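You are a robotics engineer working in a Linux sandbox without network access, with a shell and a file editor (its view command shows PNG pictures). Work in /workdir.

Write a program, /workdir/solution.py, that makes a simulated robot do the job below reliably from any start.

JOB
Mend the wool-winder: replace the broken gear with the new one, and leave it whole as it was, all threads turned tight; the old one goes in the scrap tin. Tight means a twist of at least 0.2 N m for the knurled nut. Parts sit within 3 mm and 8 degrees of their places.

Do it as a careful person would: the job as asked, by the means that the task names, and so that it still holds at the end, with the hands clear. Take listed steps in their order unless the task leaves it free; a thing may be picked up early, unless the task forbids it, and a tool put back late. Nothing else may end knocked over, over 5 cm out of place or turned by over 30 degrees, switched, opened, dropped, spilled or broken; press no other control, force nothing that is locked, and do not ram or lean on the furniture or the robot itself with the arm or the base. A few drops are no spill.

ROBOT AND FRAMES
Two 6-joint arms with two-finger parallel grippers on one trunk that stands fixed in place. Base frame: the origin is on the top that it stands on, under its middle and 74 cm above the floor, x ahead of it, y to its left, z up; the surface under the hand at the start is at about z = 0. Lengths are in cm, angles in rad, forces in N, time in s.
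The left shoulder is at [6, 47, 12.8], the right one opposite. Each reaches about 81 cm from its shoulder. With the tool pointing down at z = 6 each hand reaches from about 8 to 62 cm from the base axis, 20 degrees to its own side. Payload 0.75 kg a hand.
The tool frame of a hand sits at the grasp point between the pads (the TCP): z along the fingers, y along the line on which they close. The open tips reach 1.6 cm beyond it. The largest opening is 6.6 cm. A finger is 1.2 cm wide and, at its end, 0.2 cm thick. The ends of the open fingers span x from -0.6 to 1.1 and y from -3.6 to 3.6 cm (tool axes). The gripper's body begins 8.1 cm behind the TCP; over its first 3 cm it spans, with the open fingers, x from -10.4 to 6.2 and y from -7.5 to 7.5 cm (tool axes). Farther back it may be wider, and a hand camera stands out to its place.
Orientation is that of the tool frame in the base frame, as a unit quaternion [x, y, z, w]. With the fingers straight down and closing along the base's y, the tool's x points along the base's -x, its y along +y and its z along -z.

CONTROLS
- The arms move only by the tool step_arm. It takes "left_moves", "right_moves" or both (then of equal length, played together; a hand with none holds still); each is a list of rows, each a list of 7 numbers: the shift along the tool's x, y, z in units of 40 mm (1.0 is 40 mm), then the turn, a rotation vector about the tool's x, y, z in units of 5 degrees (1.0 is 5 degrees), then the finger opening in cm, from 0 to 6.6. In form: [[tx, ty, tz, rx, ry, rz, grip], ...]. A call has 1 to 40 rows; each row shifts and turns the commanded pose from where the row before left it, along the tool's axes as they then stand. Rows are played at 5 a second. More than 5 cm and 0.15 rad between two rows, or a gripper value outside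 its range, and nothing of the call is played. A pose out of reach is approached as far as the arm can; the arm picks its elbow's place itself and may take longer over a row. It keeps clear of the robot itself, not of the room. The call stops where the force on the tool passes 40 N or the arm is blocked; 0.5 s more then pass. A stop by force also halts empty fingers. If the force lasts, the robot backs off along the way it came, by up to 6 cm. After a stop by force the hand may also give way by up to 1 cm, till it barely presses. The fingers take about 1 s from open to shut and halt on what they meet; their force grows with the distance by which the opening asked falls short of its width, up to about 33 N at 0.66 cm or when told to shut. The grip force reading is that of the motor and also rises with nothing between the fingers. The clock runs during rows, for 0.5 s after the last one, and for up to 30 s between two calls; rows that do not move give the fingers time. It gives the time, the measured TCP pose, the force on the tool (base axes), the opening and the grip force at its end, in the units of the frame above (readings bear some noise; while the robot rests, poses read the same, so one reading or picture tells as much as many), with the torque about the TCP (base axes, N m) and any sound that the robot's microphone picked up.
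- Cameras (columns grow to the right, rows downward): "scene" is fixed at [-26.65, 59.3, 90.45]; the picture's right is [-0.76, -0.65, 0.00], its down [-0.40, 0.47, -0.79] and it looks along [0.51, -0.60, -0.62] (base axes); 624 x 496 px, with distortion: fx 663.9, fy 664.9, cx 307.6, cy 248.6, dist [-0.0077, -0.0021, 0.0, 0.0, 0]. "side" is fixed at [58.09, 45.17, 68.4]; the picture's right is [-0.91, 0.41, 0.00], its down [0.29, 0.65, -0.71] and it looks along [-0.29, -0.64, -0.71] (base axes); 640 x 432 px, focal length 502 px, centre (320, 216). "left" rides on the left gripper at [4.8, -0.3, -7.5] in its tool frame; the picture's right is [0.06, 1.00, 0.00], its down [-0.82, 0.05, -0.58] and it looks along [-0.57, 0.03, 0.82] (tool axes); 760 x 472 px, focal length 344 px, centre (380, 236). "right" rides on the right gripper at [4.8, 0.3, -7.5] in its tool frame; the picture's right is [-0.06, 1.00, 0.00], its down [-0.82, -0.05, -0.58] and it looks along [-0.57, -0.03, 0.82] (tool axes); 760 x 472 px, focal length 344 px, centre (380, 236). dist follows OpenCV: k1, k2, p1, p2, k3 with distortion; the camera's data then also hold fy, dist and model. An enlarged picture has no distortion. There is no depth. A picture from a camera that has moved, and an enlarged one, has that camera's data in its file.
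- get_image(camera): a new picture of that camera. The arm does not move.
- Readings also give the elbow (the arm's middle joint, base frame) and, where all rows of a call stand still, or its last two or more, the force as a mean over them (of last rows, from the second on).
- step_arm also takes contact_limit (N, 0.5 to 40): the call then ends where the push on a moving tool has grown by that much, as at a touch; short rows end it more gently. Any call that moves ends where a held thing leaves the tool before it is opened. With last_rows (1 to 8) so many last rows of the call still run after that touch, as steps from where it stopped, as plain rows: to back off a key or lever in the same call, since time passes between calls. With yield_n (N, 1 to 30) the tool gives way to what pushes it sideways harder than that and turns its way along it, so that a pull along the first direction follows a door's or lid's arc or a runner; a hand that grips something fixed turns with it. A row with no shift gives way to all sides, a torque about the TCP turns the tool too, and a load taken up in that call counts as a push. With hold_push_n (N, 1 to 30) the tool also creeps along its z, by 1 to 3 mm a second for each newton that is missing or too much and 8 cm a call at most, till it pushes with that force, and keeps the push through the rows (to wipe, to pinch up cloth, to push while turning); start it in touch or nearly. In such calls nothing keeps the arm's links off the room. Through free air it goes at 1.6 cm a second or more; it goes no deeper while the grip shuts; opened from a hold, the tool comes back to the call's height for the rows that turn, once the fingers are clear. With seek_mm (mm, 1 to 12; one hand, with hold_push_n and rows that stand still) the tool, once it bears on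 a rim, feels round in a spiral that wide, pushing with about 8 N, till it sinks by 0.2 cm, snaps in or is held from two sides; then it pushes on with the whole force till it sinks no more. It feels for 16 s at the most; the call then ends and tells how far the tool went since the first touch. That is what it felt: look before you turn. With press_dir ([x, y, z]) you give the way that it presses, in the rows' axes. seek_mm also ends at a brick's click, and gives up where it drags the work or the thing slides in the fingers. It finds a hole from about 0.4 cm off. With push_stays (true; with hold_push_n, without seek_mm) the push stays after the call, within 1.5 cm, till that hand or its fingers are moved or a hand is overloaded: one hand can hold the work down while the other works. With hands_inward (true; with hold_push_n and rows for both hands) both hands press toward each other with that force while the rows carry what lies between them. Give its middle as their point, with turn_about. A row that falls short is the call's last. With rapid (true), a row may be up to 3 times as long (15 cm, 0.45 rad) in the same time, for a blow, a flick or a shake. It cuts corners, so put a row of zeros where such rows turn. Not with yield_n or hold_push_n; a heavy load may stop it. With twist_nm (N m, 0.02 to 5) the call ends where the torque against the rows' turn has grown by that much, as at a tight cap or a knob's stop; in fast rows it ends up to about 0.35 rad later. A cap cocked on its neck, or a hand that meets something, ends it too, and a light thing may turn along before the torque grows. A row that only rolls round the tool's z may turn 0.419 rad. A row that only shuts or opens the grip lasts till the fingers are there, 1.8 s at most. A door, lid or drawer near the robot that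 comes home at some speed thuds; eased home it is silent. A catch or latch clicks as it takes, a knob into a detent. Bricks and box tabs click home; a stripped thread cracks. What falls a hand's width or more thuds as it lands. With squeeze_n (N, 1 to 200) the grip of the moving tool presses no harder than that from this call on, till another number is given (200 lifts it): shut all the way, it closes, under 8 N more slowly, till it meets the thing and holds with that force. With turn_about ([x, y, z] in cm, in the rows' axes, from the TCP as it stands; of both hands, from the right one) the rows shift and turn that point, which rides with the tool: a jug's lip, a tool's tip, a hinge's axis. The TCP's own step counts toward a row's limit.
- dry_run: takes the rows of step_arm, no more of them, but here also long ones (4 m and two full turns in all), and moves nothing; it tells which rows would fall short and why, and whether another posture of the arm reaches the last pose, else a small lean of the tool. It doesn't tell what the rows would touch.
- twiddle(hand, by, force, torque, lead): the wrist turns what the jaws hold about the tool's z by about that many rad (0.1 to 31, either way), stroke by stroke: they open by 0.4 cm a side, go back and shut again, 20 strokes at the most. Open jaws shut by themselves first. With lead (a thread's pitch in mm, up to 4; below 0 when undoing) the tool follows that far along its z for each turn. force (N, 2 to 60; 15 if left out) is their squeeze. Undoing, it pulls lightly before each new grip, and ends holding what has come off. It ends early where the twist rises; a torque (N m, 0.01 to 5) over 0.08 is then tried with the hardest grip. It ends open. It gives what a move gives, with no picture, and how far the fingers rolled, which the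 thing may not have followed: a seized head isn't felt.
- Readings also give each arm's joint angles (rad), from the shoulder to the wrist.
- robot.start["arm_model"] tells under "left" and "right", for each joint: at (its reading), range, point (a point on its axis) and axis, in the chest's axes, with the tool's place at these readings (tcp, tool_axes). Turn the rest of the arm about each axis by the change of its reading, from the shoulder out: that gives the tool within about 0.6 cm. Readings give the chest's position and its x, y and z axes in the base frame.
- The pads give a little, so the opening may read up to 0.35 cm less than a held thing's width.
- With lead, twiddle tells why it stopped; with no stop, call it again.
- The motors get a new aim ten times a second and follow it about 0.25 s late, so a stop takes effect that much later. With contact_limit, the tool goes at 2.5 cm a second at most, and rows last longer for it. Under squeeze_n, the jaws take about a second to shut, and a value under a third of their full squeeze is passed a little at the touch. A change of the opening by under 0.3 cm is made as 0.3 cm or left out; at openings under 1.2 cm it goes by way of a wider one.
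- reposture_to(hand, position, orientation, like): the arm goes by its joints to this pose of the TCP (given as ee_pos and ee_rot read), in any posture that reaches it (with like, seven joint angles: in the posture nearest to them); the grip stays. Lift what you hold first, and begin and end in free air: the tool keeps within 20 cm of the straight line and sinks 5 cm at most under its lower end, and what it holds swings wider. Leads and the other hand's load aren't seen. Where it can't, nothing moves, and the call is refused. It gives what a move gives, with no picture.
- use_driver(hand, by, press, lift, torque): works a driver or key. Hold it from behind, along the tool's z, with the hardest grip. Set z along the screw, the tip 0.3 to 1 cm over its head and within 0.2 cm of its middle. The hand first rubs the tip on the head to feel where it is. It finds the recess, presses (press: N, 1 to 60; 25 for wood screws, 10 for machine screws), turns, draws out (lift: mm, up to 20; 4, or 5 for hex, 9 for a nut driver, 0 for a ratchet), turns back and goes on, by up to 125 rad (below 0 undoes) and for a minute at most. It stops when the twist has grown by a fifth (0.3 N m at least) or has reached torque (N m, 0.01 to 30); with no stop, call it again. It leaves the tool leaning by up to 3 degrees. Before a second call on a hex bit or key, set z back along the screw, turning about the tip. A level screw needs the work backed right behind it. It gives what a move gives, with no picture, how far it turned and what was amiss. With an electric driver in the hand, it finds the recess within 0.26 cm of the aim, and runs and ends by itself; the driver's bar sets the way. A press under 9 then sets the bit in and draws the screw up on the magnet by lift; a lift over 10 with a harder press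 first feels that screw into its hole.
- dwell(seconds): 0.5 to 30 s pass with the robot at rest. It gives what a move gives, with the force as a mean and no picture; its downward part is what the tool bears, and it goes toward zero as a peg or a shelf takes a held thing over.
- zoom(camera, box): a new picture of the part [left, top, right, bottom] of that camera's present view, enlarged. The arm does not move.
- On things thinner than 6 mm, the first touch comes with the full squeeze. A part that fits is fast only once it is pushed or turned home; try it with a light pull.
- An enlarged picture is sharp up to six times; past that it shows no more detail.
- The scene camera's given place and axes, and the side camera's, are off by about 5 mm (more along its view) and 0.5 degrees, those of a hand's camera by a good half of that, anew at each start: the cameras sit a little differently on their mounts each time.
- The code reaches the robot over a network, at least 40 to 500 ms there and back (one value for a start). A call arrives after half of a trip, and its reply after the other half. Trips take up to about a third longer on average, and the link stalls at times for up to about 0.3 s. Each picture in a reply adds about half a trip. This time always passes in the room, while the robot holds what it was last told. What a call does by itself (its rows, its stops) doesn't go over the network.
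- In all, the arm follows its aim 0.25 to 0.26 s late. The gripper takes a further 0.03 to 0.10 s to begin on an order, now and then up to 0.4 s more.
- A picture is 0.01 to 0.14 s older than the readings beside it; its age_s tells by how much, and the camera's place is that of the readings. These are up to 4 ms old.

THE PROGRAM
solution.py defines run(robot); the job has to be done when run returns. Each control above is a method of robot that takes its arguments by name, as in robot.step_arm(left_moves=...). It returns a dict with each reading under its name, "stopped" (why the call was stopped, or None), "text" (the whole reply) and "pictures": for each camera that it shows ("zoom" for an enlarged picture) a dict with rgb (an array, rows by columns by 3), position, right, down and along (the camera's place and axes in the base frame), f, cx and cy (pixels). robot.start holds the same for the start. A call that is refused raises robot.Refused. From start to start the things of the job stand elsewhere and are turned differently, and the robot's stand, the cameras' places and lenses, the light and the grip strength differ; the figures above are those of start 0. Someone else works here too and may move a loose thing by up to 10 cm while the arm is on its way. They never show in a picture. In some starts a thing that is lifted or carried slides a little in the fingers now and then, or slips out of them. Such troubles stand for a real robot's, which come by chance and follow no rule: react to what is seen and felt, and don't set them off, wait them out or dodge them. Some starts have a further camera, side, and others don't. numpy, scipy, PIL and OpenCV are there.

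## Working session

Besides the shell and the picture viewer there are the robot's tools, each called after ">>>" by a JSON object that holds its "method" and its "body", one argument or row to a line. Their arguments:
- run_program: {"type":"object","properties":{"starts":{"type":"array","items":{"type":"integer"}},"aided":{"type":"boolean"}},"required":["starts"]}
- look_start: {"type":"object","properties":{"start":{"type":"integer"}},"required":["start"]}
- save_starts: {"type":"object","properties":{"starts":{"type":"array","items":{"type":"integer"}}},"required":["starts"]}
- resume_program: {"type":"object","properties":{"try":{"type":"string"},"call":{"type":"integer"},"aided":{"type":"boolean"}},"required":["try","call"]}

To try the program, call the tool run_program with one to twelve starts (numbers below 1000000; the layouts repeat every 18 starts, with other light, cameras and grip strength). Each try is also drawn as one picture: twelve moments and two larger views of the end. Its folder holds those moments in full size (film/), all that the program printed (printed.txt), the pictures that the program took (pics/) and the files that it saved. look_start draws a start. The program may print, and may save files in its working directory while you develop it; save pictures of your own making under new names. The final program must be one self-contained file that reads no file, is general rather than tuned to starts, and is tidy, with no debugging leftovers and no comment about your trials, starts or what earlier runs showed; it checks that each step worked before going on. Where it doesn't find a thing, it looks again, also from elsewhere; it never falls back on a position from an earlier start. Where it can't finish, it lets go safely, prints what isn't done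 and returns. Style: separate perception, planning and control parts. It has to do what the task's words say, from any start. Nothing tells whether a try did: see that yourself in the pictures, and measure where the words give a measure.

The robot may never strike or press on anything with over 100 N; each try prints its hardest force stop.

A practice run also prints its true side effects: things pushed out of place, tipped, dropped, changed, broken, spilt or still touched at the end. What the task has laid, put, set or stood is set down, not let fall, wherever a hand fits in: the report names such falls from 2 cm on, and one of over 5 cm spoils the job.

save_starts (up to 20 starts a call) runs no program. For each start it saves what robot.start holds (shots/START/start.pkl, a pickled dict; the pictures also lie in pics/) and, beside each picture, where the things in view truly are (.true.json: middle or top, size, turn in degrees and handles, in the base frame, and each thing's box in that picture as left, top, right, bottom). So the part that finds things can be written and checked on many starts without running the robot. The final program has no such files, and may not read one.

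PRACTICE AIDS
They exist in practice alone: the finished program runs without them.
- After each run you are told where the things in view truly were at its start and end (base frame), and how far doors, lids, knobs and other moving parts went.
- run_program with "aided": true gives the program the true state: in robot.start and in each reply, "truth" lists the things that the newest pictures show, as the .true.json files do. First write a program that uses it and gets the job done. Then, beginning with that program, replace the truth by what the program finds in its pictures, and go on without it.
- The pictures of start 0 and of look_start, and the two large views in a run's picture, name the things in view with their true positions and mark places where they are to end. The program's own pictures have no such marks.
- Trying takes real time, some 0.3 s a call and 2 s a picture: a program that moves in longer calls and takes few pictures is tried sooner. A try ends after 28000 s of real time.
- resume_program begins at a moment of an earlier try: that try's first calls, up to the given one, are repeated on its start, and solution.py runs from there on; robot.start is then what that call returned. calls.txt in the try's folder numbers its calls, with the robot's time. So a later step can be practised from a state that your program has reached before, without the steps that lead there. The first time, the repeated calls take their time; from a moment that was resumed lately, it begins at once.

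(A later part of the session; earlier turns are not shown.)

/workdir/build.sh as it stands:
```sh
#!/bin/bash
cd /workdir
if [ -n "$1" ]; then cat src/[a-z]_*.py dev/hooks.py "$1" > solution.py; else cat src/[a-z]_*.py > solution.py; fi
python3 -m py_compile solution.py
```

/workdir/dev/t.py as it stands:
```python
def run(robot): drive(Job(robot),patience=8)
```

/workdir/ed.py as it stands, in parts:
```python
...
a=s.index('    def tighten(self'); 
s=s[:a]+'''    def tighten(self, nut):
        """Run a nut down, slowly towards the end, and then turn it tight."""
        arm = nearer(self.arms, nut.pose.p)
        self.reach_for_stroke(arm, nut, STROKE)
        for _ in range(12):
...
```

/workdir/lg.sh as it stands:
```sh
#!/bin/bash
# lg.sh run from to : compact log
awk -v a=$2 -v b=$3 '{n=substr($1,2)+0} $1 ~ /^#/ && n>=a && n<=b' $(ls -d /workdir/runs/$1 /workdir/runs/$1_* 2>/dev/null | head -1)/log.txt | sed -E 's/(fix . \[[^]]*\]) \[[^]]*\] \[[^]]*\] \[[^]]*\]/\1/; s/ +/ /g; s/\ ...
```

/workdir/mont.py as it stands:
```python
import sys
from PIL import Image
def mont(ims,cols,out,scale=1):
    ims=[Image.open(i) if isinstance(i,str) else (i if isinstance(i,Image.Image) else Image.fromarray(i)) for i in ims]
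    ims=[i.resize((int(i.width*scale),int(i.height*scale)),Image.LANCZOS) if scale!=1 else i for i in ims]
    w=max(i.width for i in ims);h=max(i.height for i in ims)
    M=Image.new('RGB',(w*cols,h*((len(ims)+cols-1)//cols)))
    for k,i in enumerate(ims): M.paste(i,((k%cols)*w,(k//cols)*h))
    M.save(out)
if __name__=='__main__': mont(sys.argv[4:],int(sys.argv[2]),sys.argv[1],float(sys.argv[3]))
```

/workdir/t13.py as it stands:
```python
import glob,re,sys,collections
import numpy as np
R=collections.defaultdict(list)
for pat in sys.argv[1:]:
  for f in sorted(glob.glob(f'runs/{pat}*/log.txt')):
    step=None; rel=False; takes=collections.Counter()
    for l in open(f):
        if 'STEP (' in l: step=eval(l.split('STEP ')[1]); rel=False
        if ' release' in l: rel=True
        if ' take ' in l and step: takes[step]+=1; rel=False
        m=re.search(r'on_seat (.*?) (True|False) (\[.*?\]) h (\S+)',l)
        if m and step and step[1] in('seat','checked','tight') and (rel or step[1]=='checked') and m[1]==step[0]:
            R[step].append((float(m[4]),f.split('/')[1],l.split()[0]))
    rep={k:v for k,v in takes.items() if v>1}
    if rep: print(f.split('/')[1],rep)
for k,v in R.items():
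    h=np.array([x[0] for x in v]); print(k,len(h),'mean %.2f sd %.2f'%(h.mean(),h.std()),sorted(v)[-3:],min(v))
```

```bash
cd /workdir && ./lg.sh 038_start108 955 1100 210 | grep -v -E "settle|push |travel|roll_call" | head -70; ./lg.sh 038_start106 925 960 210| grep -v -E "settle|push |travel|roll_call"
```

```text
#959 load [1.00/119] hold [0.3 -0.16 5.27] d [-0.08 -0.14 0.02] gap 3.42
#959 fix r [0.94/350 0.97/311 0.75/39] est-true [-0.19 -0.07 -0.05] true_in_W [3.4 0.1 13.3] yaw -16/-16 tilt 1/1 
#970 load [1.00/120] hold [0.39 -0.14 5.25] d [0.01 -0.12 0. ] gap 3.42
#970 fix r [0.87/354 0.90/310 0.73/43] est-true [-0.05 -0.07 0.05] true_in_W [3.1 0.2 11.2] yaw -16/-16 tilt 1/1 
#970 release
#972 grip 4.85 4.83 0.1 [-2.9 -3.3 -2.5]
#975 fix r [0.95/734 0.97/625 0.89/109] 
#975 on_seat cone True [1.00/172] h 0.18 est-true [-0.08 0.14 0.16] true_in_W [3.1 0. 11.2] yaw -16/-16 tilt 0/0
#975 == checkpoint ('cone', 'seat') time 1171.6 cpu 57 mem 171
#975 STEP ('guide', 'checked')
#977 fix r [0.91/452 0.91/370 0.96/82] 
#977 on_seat guide True [0.98/64] h 0.12 est-true [0.08 0.01 0.12] true_in_W [12.2 0. 7.3] yaw -0/-5 tilt 0/0
#977 == checkpoint ('guide', 'checked') time 1174.5 cpu 58 mem 171
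#977 STEP ('cone', 'checked')
#979 fix r [0.95/763 0.95/610 0.91/143] 
#979 on_seat cone True [1.00/172] h 0.31 est-true [-0. 0.07 0.3 ] true_in_W [3.1 0. 11.2] yaw -16/-16 tilt 0/0
#979 take cone from seat right pitch 0 -> seat [34.17 -14.69 7.7 ] 
#981 fix r [0.97/783 0.98/664 0.94/119] 
#981 on_seat cone True [1.00/172] h 0.23 est-true [-0.03 0.08 0.21] true_in_W [3.1 0. 11.2] yaw -19/-16 tilt 0/0
#988 fix r [0.96/749 0.97/639 0.93/111] 
#988 on_seat cone True [1.00/172] h 0.19 est-true [-0.04 0.08 0.18] true_in_W [3.1 0. 11.2] yaw -20/-16 tilt 0/0
#992 fix r [0.96/750 0.97/635 0.93/113] 
#992 on_seat cone True [1.00/172] h 0.17 est-true [-0.04 0.08 0.16] true_in_W [3.1 0. 11.2] yaw -21/-16 tilt 0/0
#999 fix r [0.95/594 0.96/534 0.92/60] 
#999 on_seat cone True [1.00/172] h 0.16 est-true [-0.04 0.08 0.15] true_in_W [3.1 0. 11.2] yaw -23/-16 tilt 0/0
#1002 grip 0.0 3.42 16.4 [-0.4 0.2 -0.3]
#1007 load [0.57/69 0.99/127] hold [0.79 -0.04 5.34] d [0. 0. 0.] gap 3.39
#1007 put cone seat
#1009 load [1.00/128] hold [0.79 -0.04 5.34] d [-0.01 0. 0. ] gap 3.39
#1009 fix r [0.97/168 0.98/167 0.00/0] est-true [-0.11 0.02 -0.02] true_in_W [3. 0.4 15.7] yaw -15/-7 tilt 1/1 
#1012 load [1.00/128] hold [0.79 -0.03 5.34] d [-0. 0.01 0. ] gap 3.39
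#1012 fix r [0.96/211 0.97/205 0.75/6] est-true [-0.15 0.07 -0.01] true_in_W [3.3 -0.1 14.5] yaw -15/-6 tilt 0/0 
#1015 load [1.00/128] hold [0.79 -0.03 5.34] d [-0. 0.01 -0. ] gap 3.39
#1015 fix r [0.94/233 0.94/217 0.94/16] est-true [-0.12 0.06 0.02] true_in_W [3.2 0. 13.7] yaw -15/-6 tilt 0/0 
#1026 load [1.00/130] hold [0.89 0.03 5.3 ] d [0.1 0.07 -0.04] gap 3.39
#1026 fix r [0.92/285 0.94/263 0.71/22] est-true [-0.02 -0.08 0.05] true_in_W [3. 0.2 11.2] yaw -16/-7 tilt 1/1 
#1026 release
#1028 grip 4.85 4.8 0.1 [-1.7 -2.3 -2.7]
#1031 fix r [0.95/660 0.96/566 0.85/93] 
#1031 on_seat cone True [0.93/150] h 0.33 est-true [-0.18 -0.03 0.31] true_in_W [3.2 0.1 11.2] yaw -22/-7 tilt 0/0
#1031 take cone from seat right pitch 0 -> seat [34.17 -14.69 7.7 ] 
#1033 fix r [0.98/764 0.99/643 0.95/123] 
#1033 on_seat cone True [0.97/166] h 0.38 est-true [-0.13 -0.04 0.36] true_in_W [3.2 0.1 11.2] yaw -24/-7 tilt 0/0
#1035 fix r [0.97/731 0.96/609 0.95/114] 
#1035 on_seat cone True [0.97/166] h 0.37 est-true [-0.12 -0.04 0.36] true_in_W [3.2 0.1 11.2] yaw -25/-7 tilt 0/0
#1037 fix r [0.95/721 0.95/602 0.96/116] 
#1037 on_seat cone True [0.99/171] h 0.36 est-true [-0.12 -0.05 0.34] true_in_W [3.2 0.1 11.2] yaw -26/-7 tilt 0/0
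#1044 fix r [0.90/557 0.89/489 0.93/68] 
#1044 on_seat cone True [0.98/169] h 0.35 est-true [-0.12 -0.05 0.33] true_in_W [3.2 0.1 11.2] yaw -27/-7 tilt 0/0
#1046 grip 0.0 3.42 12.6 [-1.6 -1.8 0.9]
#1050 load [0.47/56 0.92/120] hold [0.86 -0.07 5.32] d [-0. 0. -0.] gap 3.42
#1050 put cone seat
#1052 load [1.00/132] hold [0.86 -0.07 5.35] d [-0. -0. 0.03] gap 3.42
#1052 fix r [0.98/148 0.98/148 0.00/0] est-true [-0.12 0.05 0.03] true_in_W [3. 0.4 15.6] yaw -15/7 tilt 2/1 
#1057 load [0.99/131] hold [0.86 -0.07 5.35] d [0. 0. 0.03] gap 3.42
#1057 fix r [0.98/177 0.98/177 0.00/0] est-true [-0.09 0.11 0.06] true_in_W [3.3 -0.1 14.3] yaw -15/7 tilt 0/0 
#1060 load [1.00/132] hold [0.86 -0.07 5.35] d [-0. 0. 0.03] gap 3.42
#1060 fix r [0.96/215 0.96/209 0.00/0] est-true [-0.1 0.01 0.04] true_in_W [3.2 0.1 13.5] yaw -15/7 tilt 1/0 
#1071 load [1.00/132] hold [0.84 -0.03 5.34] d [-0.02 0.04 0.01] gap 3.42
#1071 fix r [0.88/245 0.91/232 0.56/14] est-true [-0.05 0.02 0.02] true_in_W [3.2 0. 11.2] yaw -16/7 tilt 0/0 
#1071 release
#1073 grip 4.85 4.83 0.0 [-1.4 -1.5 -2.8]
#1076 fix r [0.94/661 0.95/571 0.88/87] 
#1076 on_seat cone True [1.00/166] h 0.12 est-true [-0.04 0.12 0.11] true_in_W [3.2 0. 11.2] yaw -16/7 tilt 0/0
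#1076 == checkpoint ('cone', 'checked') time 1262.0 cpu 63 mem 171
#933 load [1.00/124] hold [0.26 0.02 5.08] d [0.08 -0. -0.12] gap 3.52
#933 fix r [0.91/348 0.95/313 0.66/35] est-true [-0.08 -0.17 0.03] true_in_W [3.03 0.23 11.2 ] yaw -15/-14 tilt 1/1 
#933 release
#935 grip 4.85 4.82 0.2 [-2.4 -4.4 -3.8]
#938 fix r [0.95/767 0.97/659 0.89/111] 
#938 on_seat cone True [1.00/172] h 0.29 est-true [-0.19 0.03 0.27] true_in_W [3.21 0.02 11.2 ] yaw -21/-14 tilt 0/0
#938 == checkpoint ('cone', 'seat') time 1110.2 cpu 59 mem 170
#938 STEP ('guide', 'checked')
#940 fix r [0.97/469 0.97/390 0.95/77] 
#940 on_seat guide True [1.00/67] h 0.11 est-true [-0.14 -0.01 0.11] true_in_W [12.45 0.01 7.3 ] yaw 0/1 tilt 0/0
#940 == checkpoint ('guide', 'checked') time 1113.0 cpu 59 mem 170
#940 STEP ('cone', 'checked')
#942 fix r [0.95/774 0.96/634 0.85/135] 
#942 on_seat cone True [1.00/172] h 0.32 est-true [-0.14 -0.01 0.3 ] true_in_W [3.21 0.02 11.2 ] yaw -17/-14 tilt 0/0
#942 take cone from seat right pitch 0 -> seat [35.28 -9.41 7.7 ] 
#944 fix r [0.96/802 0.98/689 0.86/116] 
#944 on_seat cone True [1.00/172] h 0.26 est-true [-0.15 -0. 0.24] true_in_W [3.21 0.02 11.2 ] yaw -17/-14 tilt 0/0
#946 fix r [0.96/785 0.98/681 0.82/103] 
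#946 on_seat cone True [1.00/172] h 0.21 est-true [-0.16 -0. 0.2 ] true_in_W [3.21 0.02 11.2 ] yaw -18/-14 tilt 0/0
#951 fix r [0.96/789 0.98/677 0.89/111] 
#951 on_seat cone True [1.00/172] h 0.19 est-true [-0.16 -0. 0.18] true_in_W [3.21 0.02 11.2 ] yaw -19/-14 tilt 0/0
#958 fix r [0.94/578 0.97/538 0.66/38] 
#958 on_seat cone True [0.99/171] h 0.17 est-true [-0.16 -0.01 0.16] true_in_W [3.21 0.02 11.2 ] yaw -21/-14 tilt 0/0
#960 grip 0.0 3.54 12.9 [-5.4 -6.8 0.5]
```

```bash
cd /workdir && cat src/c_view.py
```

```text
# ======================================================================================
# Perception: pictures, and fitting solids to their outlines
# ======================================================================================

# Colours as (log brightness, log red/green, log blue/green) against the grey board,
# each with its spread.
COLOURS = {
    "board": ((0.0, 0.0, 0.0), (0.5, 0.10, 0.12)),
    "green": ((-0.25, -0.40, -0.17), (0.55, 0.16, 0.14)),
    "post": ((-0.55, -0.50, -0.20), (0.60, 0.25, 0.18)),
    "cream": ((0.40, 0.0, -0.03), (0.35, 0.08, 0.13)),
    "white": ((0.55, -0.02, 0.08), (0.32, 0.08, 0.10)),
    "orange": ((-0.15, 0.62, -0.80), (0.50, 0.20, 0.35)),
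    "red": ((-0.25, 1.15, 0.10), (0.50, 0.35, 0.25)),
    "blue": ((0.0, -0.52, 0.33), (0.50, 0.22, 0.16)),
    "brass": ((-0.10, 0.20, -0.85), (0.55, 0.14, 0.32)),
    "yellow": ((0.05, 0.12, -1.00), (0.45, 0.13, 0.35)),
    "wood": ((0.25, 0.16, -0.28), (0.45, 0.10, 0.20)),
    "knob": ((-0.45, 0.30, -0.34), (0.60, 0.18, 0.20)),
    "steel": ((0.35, 0.0, 0.03), (0.45, 0.13, 0.18)),
    "slate": ((-0.35, -0.03, 0.12), (0.55, 0.10, 0.14)),
    "hole": ((-0.9, 0.0, 0.0), (0.70, 0.50, 0.60)),
    "black": ((-1.3, 0.0, 0.03), (0.60, 0.20, 0.20)),
    "any": ((0.0, 0.0, 0.0), (0.90, 3.00, 3.00)),
}
COLOUR_INDEX = {name: i for i, name in enumerate(COLOURS)}
COLOUR_MEAN = np.array([c[0] for c in COLOURS.values()])
COLOUR_SPREAD = np.array([c[1] for c in COLOURS.values()])
BRIGHT_GREYS = [COLOUR_INDEX[name] for name in ("cream", "white", "steel")]
UNKNOWN = -1
NARROW, WIDE, WIDEST = (10, 6, 4, 2.7), (22, 14, 8, 5, 3.5, 2.7), (36, 26, 18, 12, 8, 5, 3.5, 2.7)


def tone(rgb):
    rgb = rgb + 4.0
    return np.log(np.stack([rgb.mean(-1), rgb[..., 0] / rgb[..., 1], rgb[..., 2] / rgb[..., 1]], -1))


def board_tone(rgb):
    """The tone of the commonest dull grey in a picture."""
    tones = tone(cv2.resize(rgb, None, fx=0.2, fy=0.2, interpolation=cv2.INTER_AREA)).reshape(-1, 3)
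    tones = tones[(tones[:, 0] > 4.1) & (np.abs(tones[:, 1] - 0.04) < 0.14) & (np.abs(tones[:, 2] + 0.13) < 0.2)]
    if len(tones) < 50:
        return np.array([4.8, 0.04, -0.13])
    centre = np.array([np.percentile(tones[:, 0], 35), *np.median(tones[:, 1:], 0)])
    for _ in range(4):
        weight = np.exp(-0.5 * np.sum(((tones - centre) / (0.15, 0.04, 0.05)) ** 2, 1)) + 1e-9
        centre = weight @ tones / weight.sum()
    return centre


class View:
    """One picture with its pinhole camera. The camera's axes are right, down and along."""

    def __init__(self, picture):
        self.rgb = np.asarray(picture["rgb"], np.float32)
        self.height, self.width = self.rgb.shape[:2]
        self.f = np.array([picture["f"], picture.get("fy", picture["f"])])
        self.centre = np.array([picture["cx"], picture["cy"]]) - 0.5
        u, _, vt = np.linalg.svd(np.c_[picture["right"], picture["down"], picture["along"]])
        self.camera = Pose(picture["position"], u @ vt)
        self.grey = board_tone(self.rgb)
        self.hidden = np.zeros((self.height, self.width), bool)
        self.read = self.tool = None      # for a hand's camera: the tool's pose as it was read, and as it truly was
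        self.screens = []                 # the other hand and the held part, which may hide things

    def local(self, points):
        return (points - self.camera.p) @ self.camera.R

    def pixels(self, points):
        seen = self.local(points)
        return seen[..., :2] / np.maximum(seen[..., 2:], 1e-3) * self.f + self.centre

    def rays(self, pixels):
        return unit(np.c_[(pixels - self.centre) / self.f, np.ones(len(pixels))]) @ self.camera.R.T

    def sample(self, pixels):
        pixels = np.asarray(pixels, np.float32)
        return cv2.remap(self.rgb, pixels[..., 0], pixels[..., 1], cv2.INTER_LINEAR, borderMode=cv2.BORDER_REPLICATE)

    def cells(self, pixels):
        """The rows and columns of pixels, held within the picture."""
        return (np.clip(pixels[..., 1] + 0.5, 0, self.height - 1).astype(int),
                np.clip(pixels[..., 0] + 0.5, 0, self.width - 1).astype(int))

    def sees(self, pixels, margin=3):
        inside = np.all((pixels >= margin) & (pixels < (self.width - margin, self.height - margin)), -1)
        return inside & ~self.hidden[self.cells(pixels)]

    def misfit(self, rgb, colour):
        """Squared distance, in spreads, between pixel values and colours of the table above."""
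        return np.sum(((tone(rgb) - self.grey - COLOUR_MEAN[colour]) / COLOUR_SPREAD[colour]) ** 2, -1)

    def likeness(self, colour):
        """For each pixel, how much it looks like a colour, from 0 to 1."""
        if colour not in BRIGHT_GREYS:
            return np.exp(-self.misfit(self.rgb, colour) / 6)
        tones = tone(self.rgb) - self.grey
        hue = np.sum(((tones - COLOUR_MEAN[colour]) / COLOUR_SPREAD[colour])[..., 1:] ** 2, -1)
        return np.clip(0.3 + 1.4 * tones[..., 0], 0, 1) * np.exp(-hue / 8)


def cast(bodies, eye, rays, skip=None):
    """Distance and colour of the first solid along each ray."""
    depth, colour = np.full(len(rays), np.inf), np.full(len(rays), COLOUR_INDEX["board"])
    for body in bodies:
        near = np.flatnonzero(np.linalg.norm(np.cross(rays, body.pose(body.middle) - eye), axis=1) < body.radius + 0.3)
        origin, local = body.pose.inv()(eye), rays[near] @ body.pose.R
        for solid in body.solids if len(near) else ():
            t = solid.hit(origin, local)
            if skip is not None:
                t[skip[near] == id(solid)] = np.inf
            first = t < depth[near]
            depth[near[first]], colour[near[first]] = t[first], COLOUR_INDEX.get(solid.colour, UNKNOWN)
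    return depth, colour


def outline(eye, bodies, others, spacing):
    """Points of the bodies' outlines that can be seen from eye, the way out there, and the colours on both sides."""
    found, creases = [], bodies[0].creases
    for body in bodies:
        for solid in body.solids:
            if solid.edges and solid.colour:
                points, out = solid.outline(body.pose.inv()(eye), spacing, creases)
                found.append((body.pose(points), out @ body.pose.R.T, np.full(len(out), id(solid)),
                              np.full(len(out), COLOUR_INDEX[solid.colour])))
    points, out, owner, inner = (np.concatenate(column) for column in zip(*found))
    reach = np.linalg.norm(points - eye, axis=1)
    aside = out * np.minimum(reach, 40)[:, None]
    rays = unit(np.vstack([points - 0.002 * aside, points + 0.005 * aside]) - eye)
    depth, colour = (a.reshape(2, -1) for a in cast(bodies + others, eye, rays, np.tile(owner, 2)))
    keep = (depth[0] > reach - 0.15) & (depth[1] > reach - 0.4) & (colour[1] != UNKNOWN)
    keep &= creases | (colour[1] != inner)
    return points[keep], out[keep], inner[keep], colour[1][keep]


def find_edges(view, pixels, normal, inner, outer, reach):
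    """For each outline point, the offset along its normal of the likeliest edge, and a weight."""
    step = 0.5 if reach <= 8 else 1.0
    side, span = int(2.5 / step), int(1 / step)
    offsets = np.arange(-int(reach / step) - side - 1, int(reach / step) + side + 2) * step
    line = pixels[:, None] + offsets[None, :, None] * normal[:, None]
    across = normal[:, None, ::-1] * (1, -1)
    profile = sum(view.sample(line + k * across) for k in (-1.2, 0, 1.2)) / 3
    index = np.arange(side, len(offsets) - side)
    change = (profile[:, index + span] - profile[:, index - span]) / np.exp(view.grey[0])
    shade = change.mean(-1, keepdims=True)
    strength = np.sqrt(shade[..., 0] ** 2 + 3 * np.sum((change - shade) ** 2, -1))
    misfit = view.misfit(profile[:, index - side], inner[:, None])
    misfit = misfit + 0.5 * np.minimum(view.misfit(profile[:, index + side], outer[:, None]), 9)
    score = strength / (strength + 0.25) * np.exp(-misfit / 6 - 0.5 * (offsets[index] / reach) ** 2)
    score = (score * view.sees(line[:, index], 2))[:, 1:-1]
    middle = strength[:, 1:-1]
    score *= (middle >= strength[:, :-2]) & (middle > strength[:, 2:]) & (middle > 0.06)
    best, rows = score.argmax(1), np.arange(len(pixels))
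    a, b, c = (strength[rows, best + k] for k in range(3))
    offset = offsets[index[best + 1]] + step * np.clip(0.5 * (a - c) / np.minimum(a - 2 * b + c, -1e-9), -1, 1)
    return offset, np.clip(score[rows, best] / 0.3, 0, 1) * (score[rows, best] > 0.05)


class Fit:
    """A motion of some bodies, with the share and the number of their outline points that then lie on edges."""

    def __init__(self, motion=None, share=0.0, count=0):
        self.motion, self.share, self.count = motion or Pose(), share, count

    @property
    def quality(self):
        return self.share * self.count / (self.count + 8)

    @property
    def evidence(self):
        """The points that lie on edges, less those that do not."""
        return self.count * (2 - 1 / max(self.share, 0.01))


def fit_outline(view, bodies, others, slack, pivot, reaches=NARROW, spacing=0.2, behind=None):
    """Move bodies from their expected poses until their outlines lie on the picture's edges.

    slack gives how far they are likely to be shifted along x, y, z and turned about these axes through pivot.
    """
    state, prior = np.zeros(6), np.diag(1 / np.square(slack))
    motion, result = Pose(), Fit()
    for reach in reaches:
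        points, out, inner, outer = outline(view.camera.p, moved(bodies, motion), others, spacing)
        keep = view.sees(view.pixels(points))
        if keep.sum() < 8:
            return Fit()
        points, out, inner = points[keep], out[keep], inner[keep]
        outer = np.full(len(inner), COLOUR_INDEX[behind]) if behind else outer[keep]
        sight, pixels = points - view.camera.p, view.pixels(points)
        normal = unit((np.cross(np.cross(sight, out), sight) @ view.camera.R)[:, :2] / view.f)
        offset, weight = find_edges(view, pixels, normal, inner, outer, reach)
        target, points = np.sum(pixels * normal, 1) + offset, motion.inv()(points)
        for scale in (reach, reach / 2, reach / 3, max(reach / 5, 0.7)):
            seen = view.local(motion(points))
            error = target - np.sum(view.pixels(motion(points)) * normal, 1)
            pull = normal * view.f / seen[:, 2:]
            pull = np.c_[pull, -np.sum(pull * seen[:, :2], 1) / seen[:, 2]] @ view.camera.R.T
            jacobian = np.c_[pull, np.cross((points - pivot) @ motion.R.T, pull)]
            w = 0.25 * weight / (1 + (error / scale) ** 2) ** 2 / max(scale, 1.0) ** 2
            state += np.linalg.solve(jacobian.T @ (jacobian * w[:, None]) + prior,
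                                     jacobian.T @ (w * error) - prior @ state)
            motion = Pose().turned(state[3:], pivot).shifted(state[:3])
        agree = (weight > 0) & (np.abs(error) < 1.2 + 8 / np.maximum(seen[:, 2], 8))
        result = Fit(motion, agree.mean(), int(agree.sum()))
    return result


def mistakable(colour):
    """For each colour of the table, and last for an unknown one, whether it might be taken for this colour."""
    near = np.sum(((COLOUR_MEAN - COLOUR_MEAN[colour]) / COLOUR_SPREAD[colour]) ** 2, 1) < 6
    near[[COLOUR_INDEX["white"], COLOUR_INDEX["any"]]] = True
    return np.r_[near, True]


def sweep(view, bodies, others, radius, groups, step, count=3):
    """For each group of motions: those motions, shifted within radius, that lay the bodies on patches of their own
    colours, the best first."""
    eye, line = view.camera.p, np.arange(-int(radius / step), int(radius / step) + 1) * step
    shifts = np.stack(np.meshgrid(line, line, [0.0]), -1).reshape(-1, 3)
    shifts = shifts[np.linalg.norm(shifts, axis=1) <= radius]
    coarse = np.stack(np.meshgrid(np.arange(2, view.width, 4), np.arange(2, view.height, 4)), -1)
    depth, known = (a.reshape(coarse.shape[:2]) for a in cast(others, eye, view.rays(coarse.reshape(-1, 2))))
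    blur = 0.4 * step * view.f[0] / np.linalg.norm(groups[0][0](bodies[0].pose.p) - eye)

    @functools.lru_cache(maxsize=None)
    def patches(colour):
        explained = (np.isfinite(depth) & mistakable(colour)[known]).astype(np.float32)
        free = ~view.hidden & (cv2.resize(explained, (view.width, view.height)) == 0)
        free[[0, -1]] = free[:, [0, -1]] = False
        return np.where(free, cv2.GaussianBlur(view.likeness(colour), (0, 0), blur), np.nan)

    def best_shifts(motion):
        points, out, inner, _ = outline(eye, moved(bodies, motion), [], 0.25)
        score, chosen = np.zeros(len(shifts)), np.linspace(0, len(points) - 1, min(len(points), 100)).astype(int)
        for colour in set(inner[chosen]):
            k = chosen[inner[chosen] == colour]
            inside, outside = (view.cells(view.pixels((points[k] + way * step * out[k])[:, None] + shifts))
                               for way in (-0.45, 1.0))
            score += np.nansum(patches(colour)[inside] - patches(colour)[outside], 0)
        for _ in range(4):
            best = score.argmax()
            yield score[best] / max(len(chosen), 20), motion.shifted(shifts[best])
            score[np.linalg.norm(shifts - shifts[best], axis=1) < 3 * step] = -1

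    def best_motions(group):
        kept = []
        for _, motion in sorted((pair for motion in group for pair in best_shifts(motion)), key=lambda pair: -pair[0]):
            skin = motion(bodies[0].pose(bodies[0].points))
            if len(kept) < count and all(cKDTree(skin).query(known)[0].max() > step for _, known in kept):
                kept.append((motion, skin))
        return [motion for motion, _ in kept]

    return [best_motions(group) for group in groups]


def fit_after(view, bodies, others, motion, slack, step):
    """The fit of bodies that are first given a motion which is right to within about step."""
    pivot = motion(bodies[0].pose(bodies[0].middle))
    size = view.f[0] / np.linalg.norm(pivot - view.camera.p)
    reaches = [reach for reach in WIDE if reach < max(2.2 * step * size, 6)]
    fit = fit_outline(view, moved(bodies, motion), others, slack, pivot, reaches, min(step / 3, 0.5))
    fit.motion = fit.motion @ motion
    return fit


def best_of(fits):
    return max(fits, key=lambda fit: fit.quality, default=Fit())


def search(view, bodies, others, radius, turns, step, slack):
    """The best fit of bodies anywhere within radius of their poses, turned by one of turns."""
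    spins = [Pose().turned(turn * UP, bodies[0].pose.p) for turn in turns]
    motions = sweep(view, bodies, others, radius, [spins], step, 5)[0]
    best = best_of(fit_after(view, bodies, others, motion, slack, step) for motion in motions)
    if not 0.2 < best.quality < 0.85:
        return best
    around = [best.motion.shifted(2 * step * rot_z(angle)[:, 0]) for angle in circle(6)]
    return best_of([best] + [fit_after(view, bodies, others, motion, slack, step) for motion in around])


def tooth_phase(view, pose, teeth, others):
    """How far a gear's teeth are turned from the x axis of pose, and how clearly their bright ridges stand out."""
    steps = 16
    angle, radius = np.meshgrid(np.arange(teeth.count * steps) * teeth.pitch / steps,
                                teeth.root + np.array([0.12, 0.22, 0.32]))
    points = pose(teeth.centre + np.stack([radius * np.cos(angle), radius * np.sin(angle), 0 * angle], -1))
    pixels, sight = view.pixels(points), points[1] - view.camera.p
    uncovered = cast(others, view.camera.p, unit(sight))[0] > np.linalg.norm(sight, axis=1) - 0.3
    whole = (uncovered & view.sees(pixels).all(0)).reshape(teeth.count, steps).all(1)
    if whole.sum() < 4:
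        return 0.0, 0.0
    red = np.log(view.sample(pixels)[..., 0] + 20).mean(0).reshape(teeth.count, steps)[whole]
    comb = sum(np.roll(red.mean(0), k) for k in (-1, 0, 0, 1)) / 4
    peak = comb.argmax()
    a, b, c = comb[np.arange(peak - 1, peak + 2) % steps]
    phase = (peak + 0.5 * (a - c) / min(a - 2 * b + c, -1e-9)) * teeth.pitch / steps
    return wrap(phase, teeth.pitch), b - comb.mean()
```

```bash
cd /workdir; python3 - <<'E'
from mont import mont
from PIL import Image,ImageDraw
d='runs/044_start213'
ims=[]
for n in (236,295,298,300,675,696,697,713,813,879,883,903,933,958,991,1010):
    im=Image.open(d+'/pics/%03d_scene.png'%n).convert('RGB'); print(im.size,end='')
    im=im.resize((im.width*3//4,im.height*3//4))
    ImageDraw.Draw(im).text((4,4),str(n),fill=(255,0,0)); ims.append(im)
mont(ims,4,'/tmp/a.png')
E
cat t12.py
```

```text
(624, 496)(624, 496)(624, 496)(624, 496)(624, 496)(624, 496)(624, 496)(624, 496)(624, 496)(624, 496)(624, 496)(624, 496)(624, 496)(624, 496)(624, 496)(624, 496)exec(open('/workdir/dbg.py').read())
TRUE={'cone':'winding cone','turntable':'push-on turntable','crank':'push-on crank'}
def cases(run):
    for d in sorted(glob.glob(f'/workdir/runs/{run}*')):
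        for r in pickle.load(open(d+'/roll.pkl','rb')):
            b=Bench()
            for k,p in r['fixed'].items(): getattr(b,k).pose=Pose(*p)
            for k,(p,place) in r['parts'].items(): b.parts[k].pose=Pose(*p); b.parts[k].place=place
            hands=[hand_at(Pose(*p),g) for p,g,l in r['hands']]+[b.parts[l[0]].at(Pose(*l[1])) for p,g,l in r['hands'] if l]
            for c,p in (r.get('pics') or {'scene':r['pic']}).items(): yield d[-3:]+c,r,b,hands,View(p)
if __name__=='__main__':
  slack=(1.0, 1.0, 0.05, 0.003, 0.003, 0.1)
  for d,r,b,hands,v in cases(sys.argv[1]):
    s=''
    for k in TRUE:
        p=b.parts[k]
        if p.place!='board': continue
        others=b.things(p)+hands
        here=fit_after(v,[p],others,Pose(),slack,.6); there=search(v,[p],others,12,[0.] if p.sides>1 else circle(24),.6,slack)
        T=[t for t in r['truth'] if t['name']==TRUE[k]]; mid=p.pose(p.middle)
        s+=' | %s %.2f/%d there %.2f/%d d%.1f'%(k[:2],here.quality,here.count,there.quality,there.count,np.linalg.norm(there.motion(mid)-mid))+(' T%.1f'%np.linalg.norm(T[0]['centre']-mid) if T else ' T-')
    print(d,r['n'],s)
```

View /tmp/a.png

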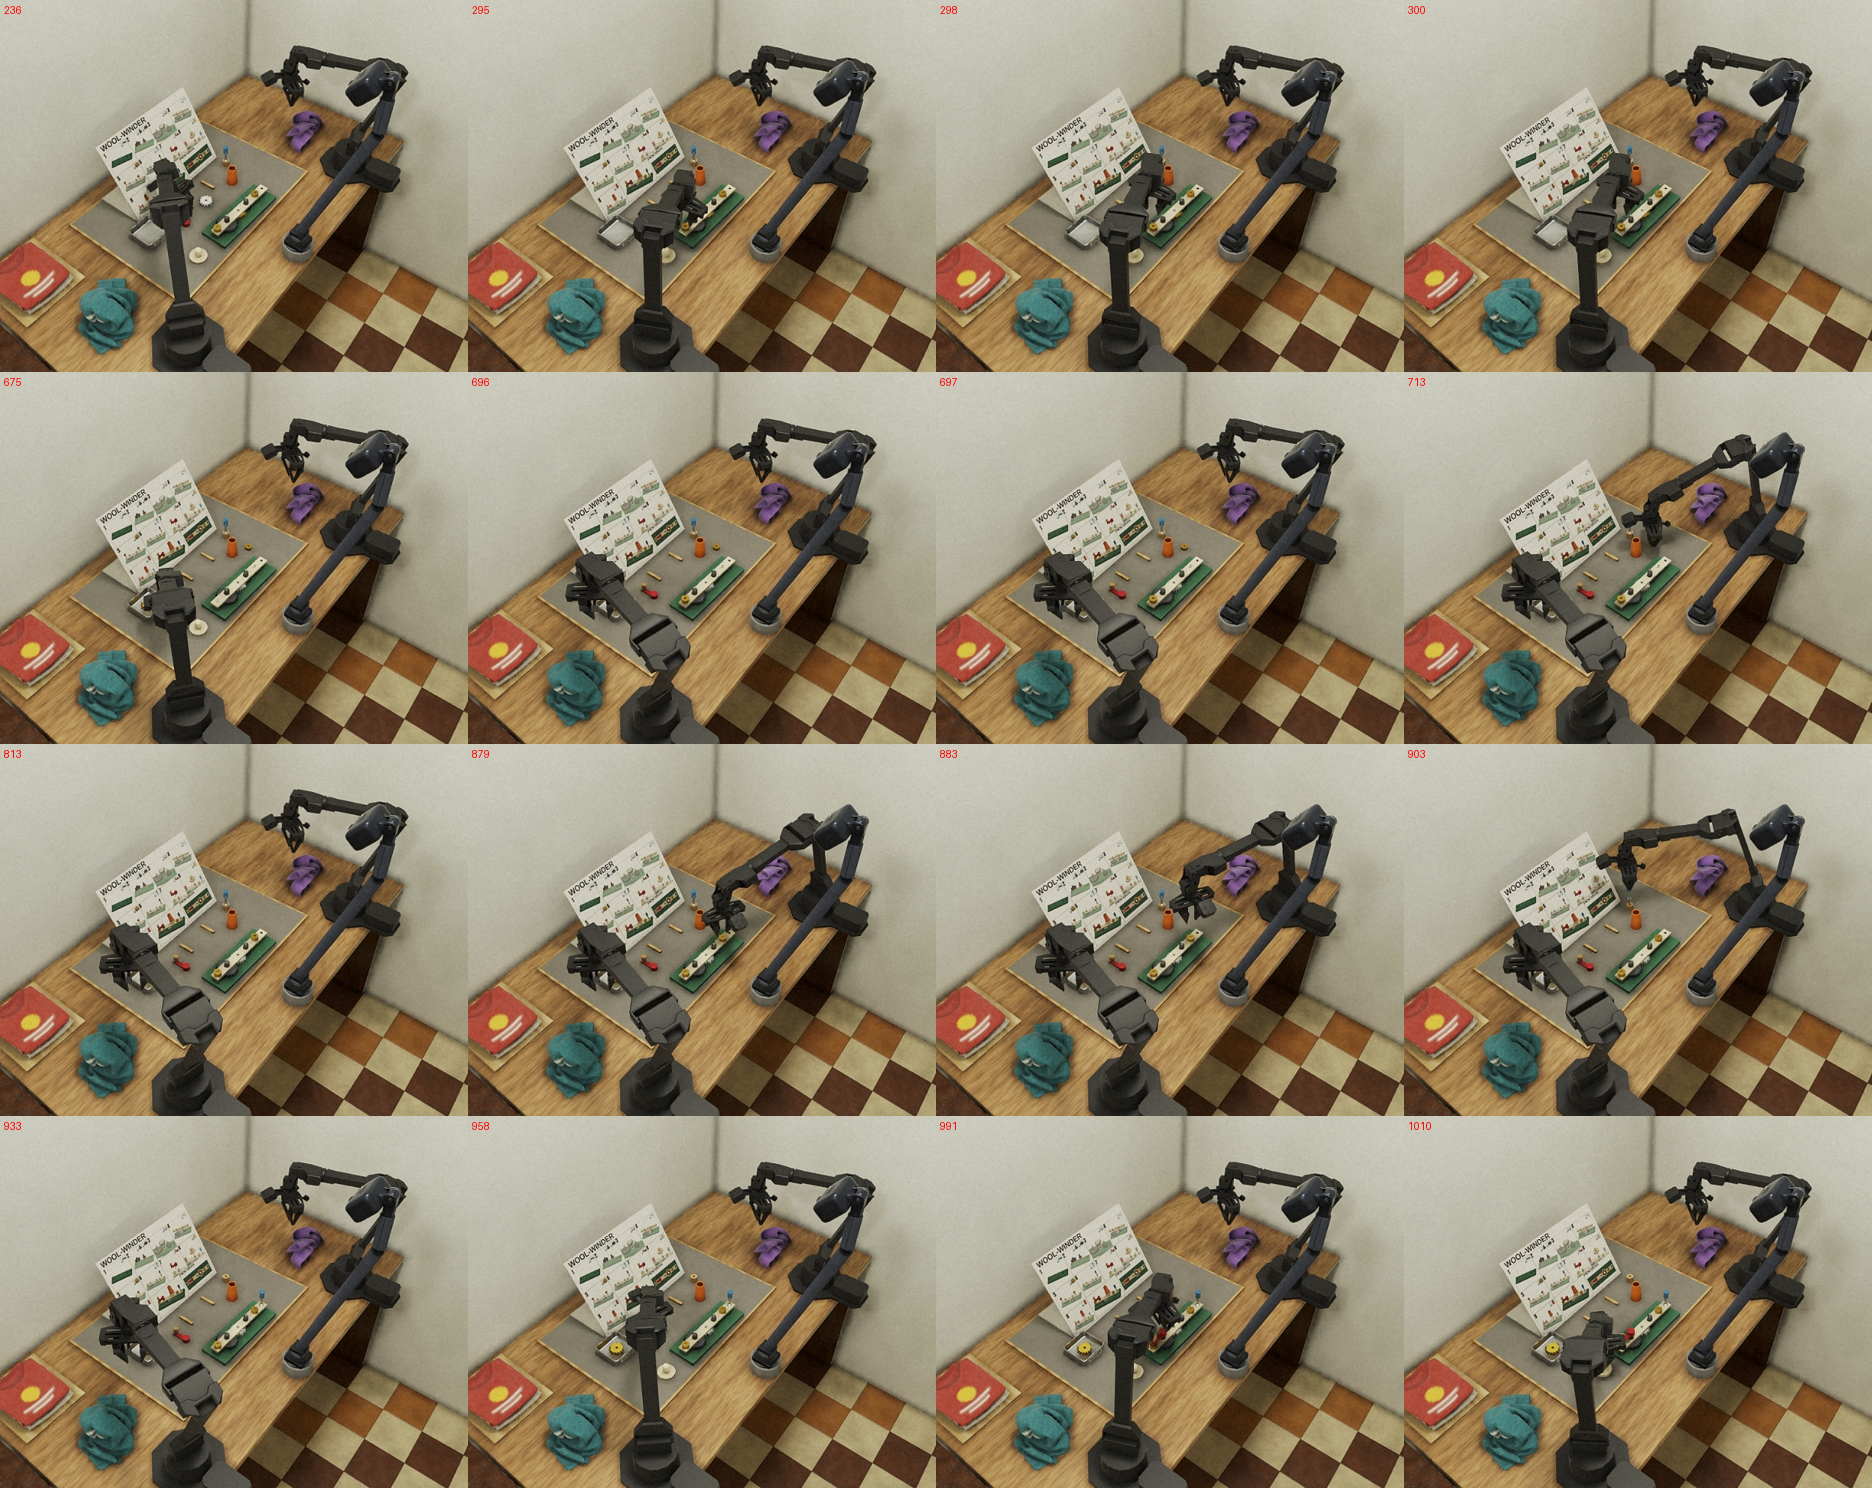

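```bash
cd /workdir && cp solution.py final_043.py && ./build.sh dev/t.py && cat src/g_chain.py && sed -n 1,110p src/i_arm.py
```

```text
# ======================================================================================
# Planning: what an arm can reach
# ======================================================================================

DOWN = np.diag([-1.0, 1.0, -1.0])
OPEN = 6.6
PINCH = np.array([0.3, 0.0, 0.9])        # the middle of the finger pads' ends, in the tool's frame
FINGER_END = np.array([0.39, 0.0, 1.6])


def tool_at(position, yaw=0.0, lean=(0.0, 0.0, 0.0)):
    """The tool pointing down and then turned by lean; at yaw 0 it closes along the base's y."""
    return Pose(position, rot(lean) @ rot_z(yaw) @ DOWN)


def yaw_and_lean(tool):
    axis = np.cross(-UP, tool.R[:, 2])
    lean = unit(axis) * np.arctan2(np.linalg.norm(axis), -tool.R[2, 2])
    return Pose(R=rot(-lean) @ tool.R @ DOWN).yaw, lean


def slant(tool):
    """How far the tool is from pointing down."""
    return np.arccos(np.clip(-tool.R[2, 2], -1, 1))


def difference(to, origin):
    return np.r_[to.p - origin.p, rotvec(to.R @ origin.R.T)]


def displaced(pose, twist):
    return Pose(pose.p + twist[:3], rot(twist[3:]) @ pose.R)


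def finger_blocks(gap):
    """Boxes around the two fingers, in the tool's frame."""
    blocks, g = [], gap / 2
    for x0, x1, y0, y1, z0, z1 in ((-0.6, 1.1, 0, 0.6, 0.6, 1.6), (-1.0, 1.4, 0, 1.2, -0.6, 0.6),
                                   (-1.3, 1.5, 0, 1.6, -1.5, -0.6), (-1.6, 1.7, 0, 2.0, -2.4, -1.5),
                                   (-2.4, 2.4, 0, 2.8, -4.8, -2.4), (-3.2, 3.1, -1, 3.4, -8.1, -4.8)):
        blocks += [Block(None, (x0, g + y0, z0), (x1, g + y1, z1)), Block(None, (x0, -g - y1, z0), (x1, -g - y0, z1))]
    return blocks


HAND_BLOCKS = [Block(None, (-3.5, -8.0, -12.0), (3.5, 8.0, -7.6)), Block(None, (-11.0, -2.8, -14.5), (-3.0, 2.8, -7.6)),
               Block(None, (3.0, -2.8, -12.5), (6.8, 2.8, -6.5)), Block(None, (-3.7, -4.5, -24.0), (3.7, 4.5, -12.0))]


@functools.lru_cache(maxsize=None)
def hand_shape(gap):
    return Body(finger_blocks(gap) + HAND_BLOCKS)


def hand_at(tool, gap):
    return hand_shape(round(gap, 1)).at(tool)


class Chain:
    """The kinematics of one arm: waist, shoulder, elbow, forearm roll, wrist bend and wrist roll."""

    def __init__(self, model, chest):
        self.roll_limit, self.bend_limit = model["range"][6][1], model["range"][5][1]
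        u, _, vt = np.linalg.svd(np.transpose(model["tool_axes"]))
        self.shoulder, elbow, wrist = chest(np.array(model["point"])[[1, 3, 5]])
        self.upper, self.fore = np.linalg.norm(elbow - self.shoulder), np.linalg.norm(wrist - elbow)
        self.wrist = (chest @ Pose(model["tcp"], u @ vt)).inv()(wrist)

    def bearing(self, point):
        return np.arctan2(*(point - self.shoulder)[1::-1])

    def forearm(self, wrist):
        """The direction from the elbow to the wrist."""
        span, bearing = np.linalg.norm(wrist - self.shoulder), self.bearing(wrist)
        sag = np.arccos(np.clip((span ** 2 + self.fore ** 2 - self.upper ** 2) / (2 * span * self.fore), -1, 1))
        slope = np.arcsin((wrist - self.shoulder)[2] / span) - sag
        return np.array([np.cos(slope) * np.cos(bearing), np.cos(slope) * np.sin(bearing), np.sin(slope)])

    def jacobian(self, tool):
        """How the tool shifts and turns with each joint."""
        wrist = tool(self.wrist)
        forearm, across = self.forearm(wrist), rot_z(self.bearing(wrist))[:, 1]
        axes = np.array([UP, across, across, forearm, unit(np.cross(forearm, tool.R[:, 2])), tool.R[:, 2]])
        points = np.array([self.shoulder, self.shoulder, wrist - self.fore * forearm, wrist, wrist, wrist])
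        return np.r_[np.cross(axes, tool.p - points).T, axes.T]

    def posture(self, tool):
        """The shoulder's distance from the wrist, the wrist's bend, and its roll (0 with the camera inward)."""
        wrist = tool(self.wrist)
        forearm = tool.R.T @ self.forearm(wrist)
        return np.linalg.norm(wrist - self.shoulder), np.arccos(forearm[2]), np.arctan2(-forearm[1], -forearm[0])

    def reaches(self, tool, spare=1.0):
        span, bend, roll = self.posture(tool)
        return (20 < span < self.upper + self.fore - spare and 0.4 < bend < self.bend_limit - 0.1
                and abs(roll) < self.roll_limit - 0.1 * spare)

    def between(self, start, end):
        """Poses along a straight line, with the hand turning the way that its wrist allows."""
        (yaw_a, lean_a), (yaw_b, lean_b) = yaw_and_lean(start), yaw_and_lean(end)
        swing = self.bearing(end(self.wrist)) - self.bearing(start(self.wrist))
        swing += self.posture(end)[2] - self.posture(start)[2]
        turn = swing + wrap(yaw_b - yaw_a - swing)
        shift, tilt = end.p - start.p, lean_b - lean_a
        count = int(max(abs(turn) / 0.3, np.linalg.norm(tilt) / 0.2, np.linalg.norm(shift) / 3)) + 1
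        return [tool_at(start.p + t * shift, yaw_a + t * turn, lean_a + t * tilt)
                for t in np.arange(1, count + 1) / count]


class Misreading:
    """How a hand's true pose differs from its reading: by an offset in each joint, and by a shift of the whole arm."""

    SPREAD = np.r_[np.radians([0.8, 0.7, 0.8, 1.5, 1.8, 3.5]), 0.6, 0.6, 0.2]
    NOISE = np.repeat([0.12, 0.005], 3)

    def __init__(self, chain):
        self.chain, self.samples, self.offsets, self.rest = chain, [], np.zeros(9), np.zeros(6)

    def basis(self, read):
        return np.c_[self.chain.jacobian(read), np.eye(6, 3)]

    def at(self, read):
        return self.basis(read) @ self.offsets + self.rest

    def learn(self, read, error, keep):
        """Take note of the error at a pose. Those that are kept also tell of the error at other poses."""
        if keep:
            self.samples = [sample for sample in self.samples if np.linalg.norm(sample[0].p - read.p) > 4
                            or sample[0].R[:, 2] @ read.R[:, 2] < 0.99] + [(read, error)]
            rows = [self.basis(pose) / self.NOISE[:, None] for pose, _ in self.samples] + [np.diag(1 / self.SPREAD)]
            wanted = [known / self.NOISE for _, known in self.samples] + [np.zeros(9)]
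            self.offsets = np.linalg.lstsq(np.vstack(rows), np.concatenate(wanted), rcond=None)[0]
        self.rest = error - self.basis(read) @ self.offsets


# ======================================================================================
# Control: one arm
# ======================================================================================

JOINT_SCATTER = np.array([1.3, 2.2, 2.0, 2.5, 2.0, 2.5]) / 1000
JOINT_LAG = np.array([[-4, -27, -10, -4, -4, -4], [4, 9, 10, 4, 4, 4]]) / 1000   # when turning back, and on
LAG_SPREAD = np.array([20, 40, 30, 25, 25, 20]) / 1000
JOINT_STIFFNESS = np.array([170, 265, 230, 60, 60, 16])     # N m / rad
SAG = 0.5
EXACT, FINE, ROUGH = (0.04, 0.1, 0.01), (0.06, 0.15, 0.01), (0.15, 0.3, 0.02)   # sideways, in height, in angle


def joints_to_move(jacobian, miss, within):
    """The joint turns that best remove a miss. Each joint that breaks free lands a little off, so few are used."""
    scale = 1 / np.array([within[0], within[0], within[1], within[2], within[2], within[2]])
    weighted, wanted = jacobian * scale[:, None], miss * scale
    best, best_cost = np.zeros(6), np.inf
    for pattern in range(1, 64):
        used = np.array([pattern >> j & 1 for j in range(6)], bool)
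        turns = np.zeros(6)
        turns[used] = np.linalg.lstsq(weighted[:, used], wanted, rcond=None)[0]
        cost = np.sum((weighted @ turns - wanted) ** 2) + np.sum((weighted * JOINT_SCATTER)[:, used] ** 2)
        if cost < best_cost:
            best, best_cost = turns, cost
    return best


def is_within(miss, within, factor=1.0):
    sizes = np.array([np.hypot(*miss[:2]), abs(miss[2]), np.linalg.norm(miss[3:])])
    return np.all(sizes < np.multiply(within, factor))


class Link:
    """The robot and its latest readings."""

    def __init__(self, robot):
        self.robot, self.readings, self.sounds, self.arms = robot, dict(robot.start), [], []

    def call(self, name, **arguments):
        try:
            reply = getattr(self.robot, name)(**arguments)
        except self.robot.Refused as refusal:
            raise Trouble(f"refused: {refusal}")
        self.readings.update(reply)
        self.sounds += str(reply.get("heard", "")).replace(",", " ").split()
        return reply


class Arm:
    """Moves one hand to true poses, allowing for joint friction and for the error of its readings."""

    def __init__(self, link, side):
        self.link, self.side = link, side
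        link.arms.append(self)
        start = link.robot.start
        chest = Pose(start["chest position"], np.transpose(start["chest axes"]))
        self.chain = Chain(start["arm_model"][side], chest)
        self.command, self.grip, self.lag = self.read(), OPEN, JOINT_LAG.copy()
        self.nominal_mount = self.read().inv() @ View(start["pictures"][side]).camera
        self.mount = self.nominal_mount
        self.misreading, self.fixed_at = Misreading(self.chain), None
        self.push, self.strain = 0.0, np.zeros(6)         # the force that it is to push with, and the joints' share
        self.grasp = None                                 # the grasp that it last reached for
        self.load = self.hold = self.first_hold = None    # the part in the hand, and its pose in the tool's frame

    def reading(self, name):
        return self.link.readings[f"{self.side}_{name}"]

    @property
    def gap(self):
        return self.reading("finger_gap")

    @property
    def force(self):
        return np.array(self.reading("contact_force"))

    @property
    def twist(self):
        """The torque with which the hand turns something clockwise."""
        return -self.read().R[:, 2] @ self.reading("ft_torque")

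    def holds(self):
        return self.grip < self.gap and abs(self.gap - self.grasp.width) < 0.3 + 0.12 * self.grasp.width

    def read(self):
        return Pose(self.reading("ee_pos"), Rotation.from_quat(self.reading("ee_rot")).as_matrix())

    @property
    def pose(self):
        return self.as_true(self.read())

    def as_true(self, read):
        return displaced(read, self.misreading.at(read))

    def as_read(self, pose):
        return displaced(pose, -self.misreading.at(pose))

    def jacobian(self):
        return self.chain.jacobian(self.read())

    def ahead(self):
        """How far each joint's command is ahead of its reading."""
        return np.linalg.solve(self.jacobian(), difference(self.command, self.read()))

    @property
    def focus(self):
        """The point in the tool's frame that has to be placed well."""
        return self.hold.p if self.load else PINCH

    def miss(self, goal):
```

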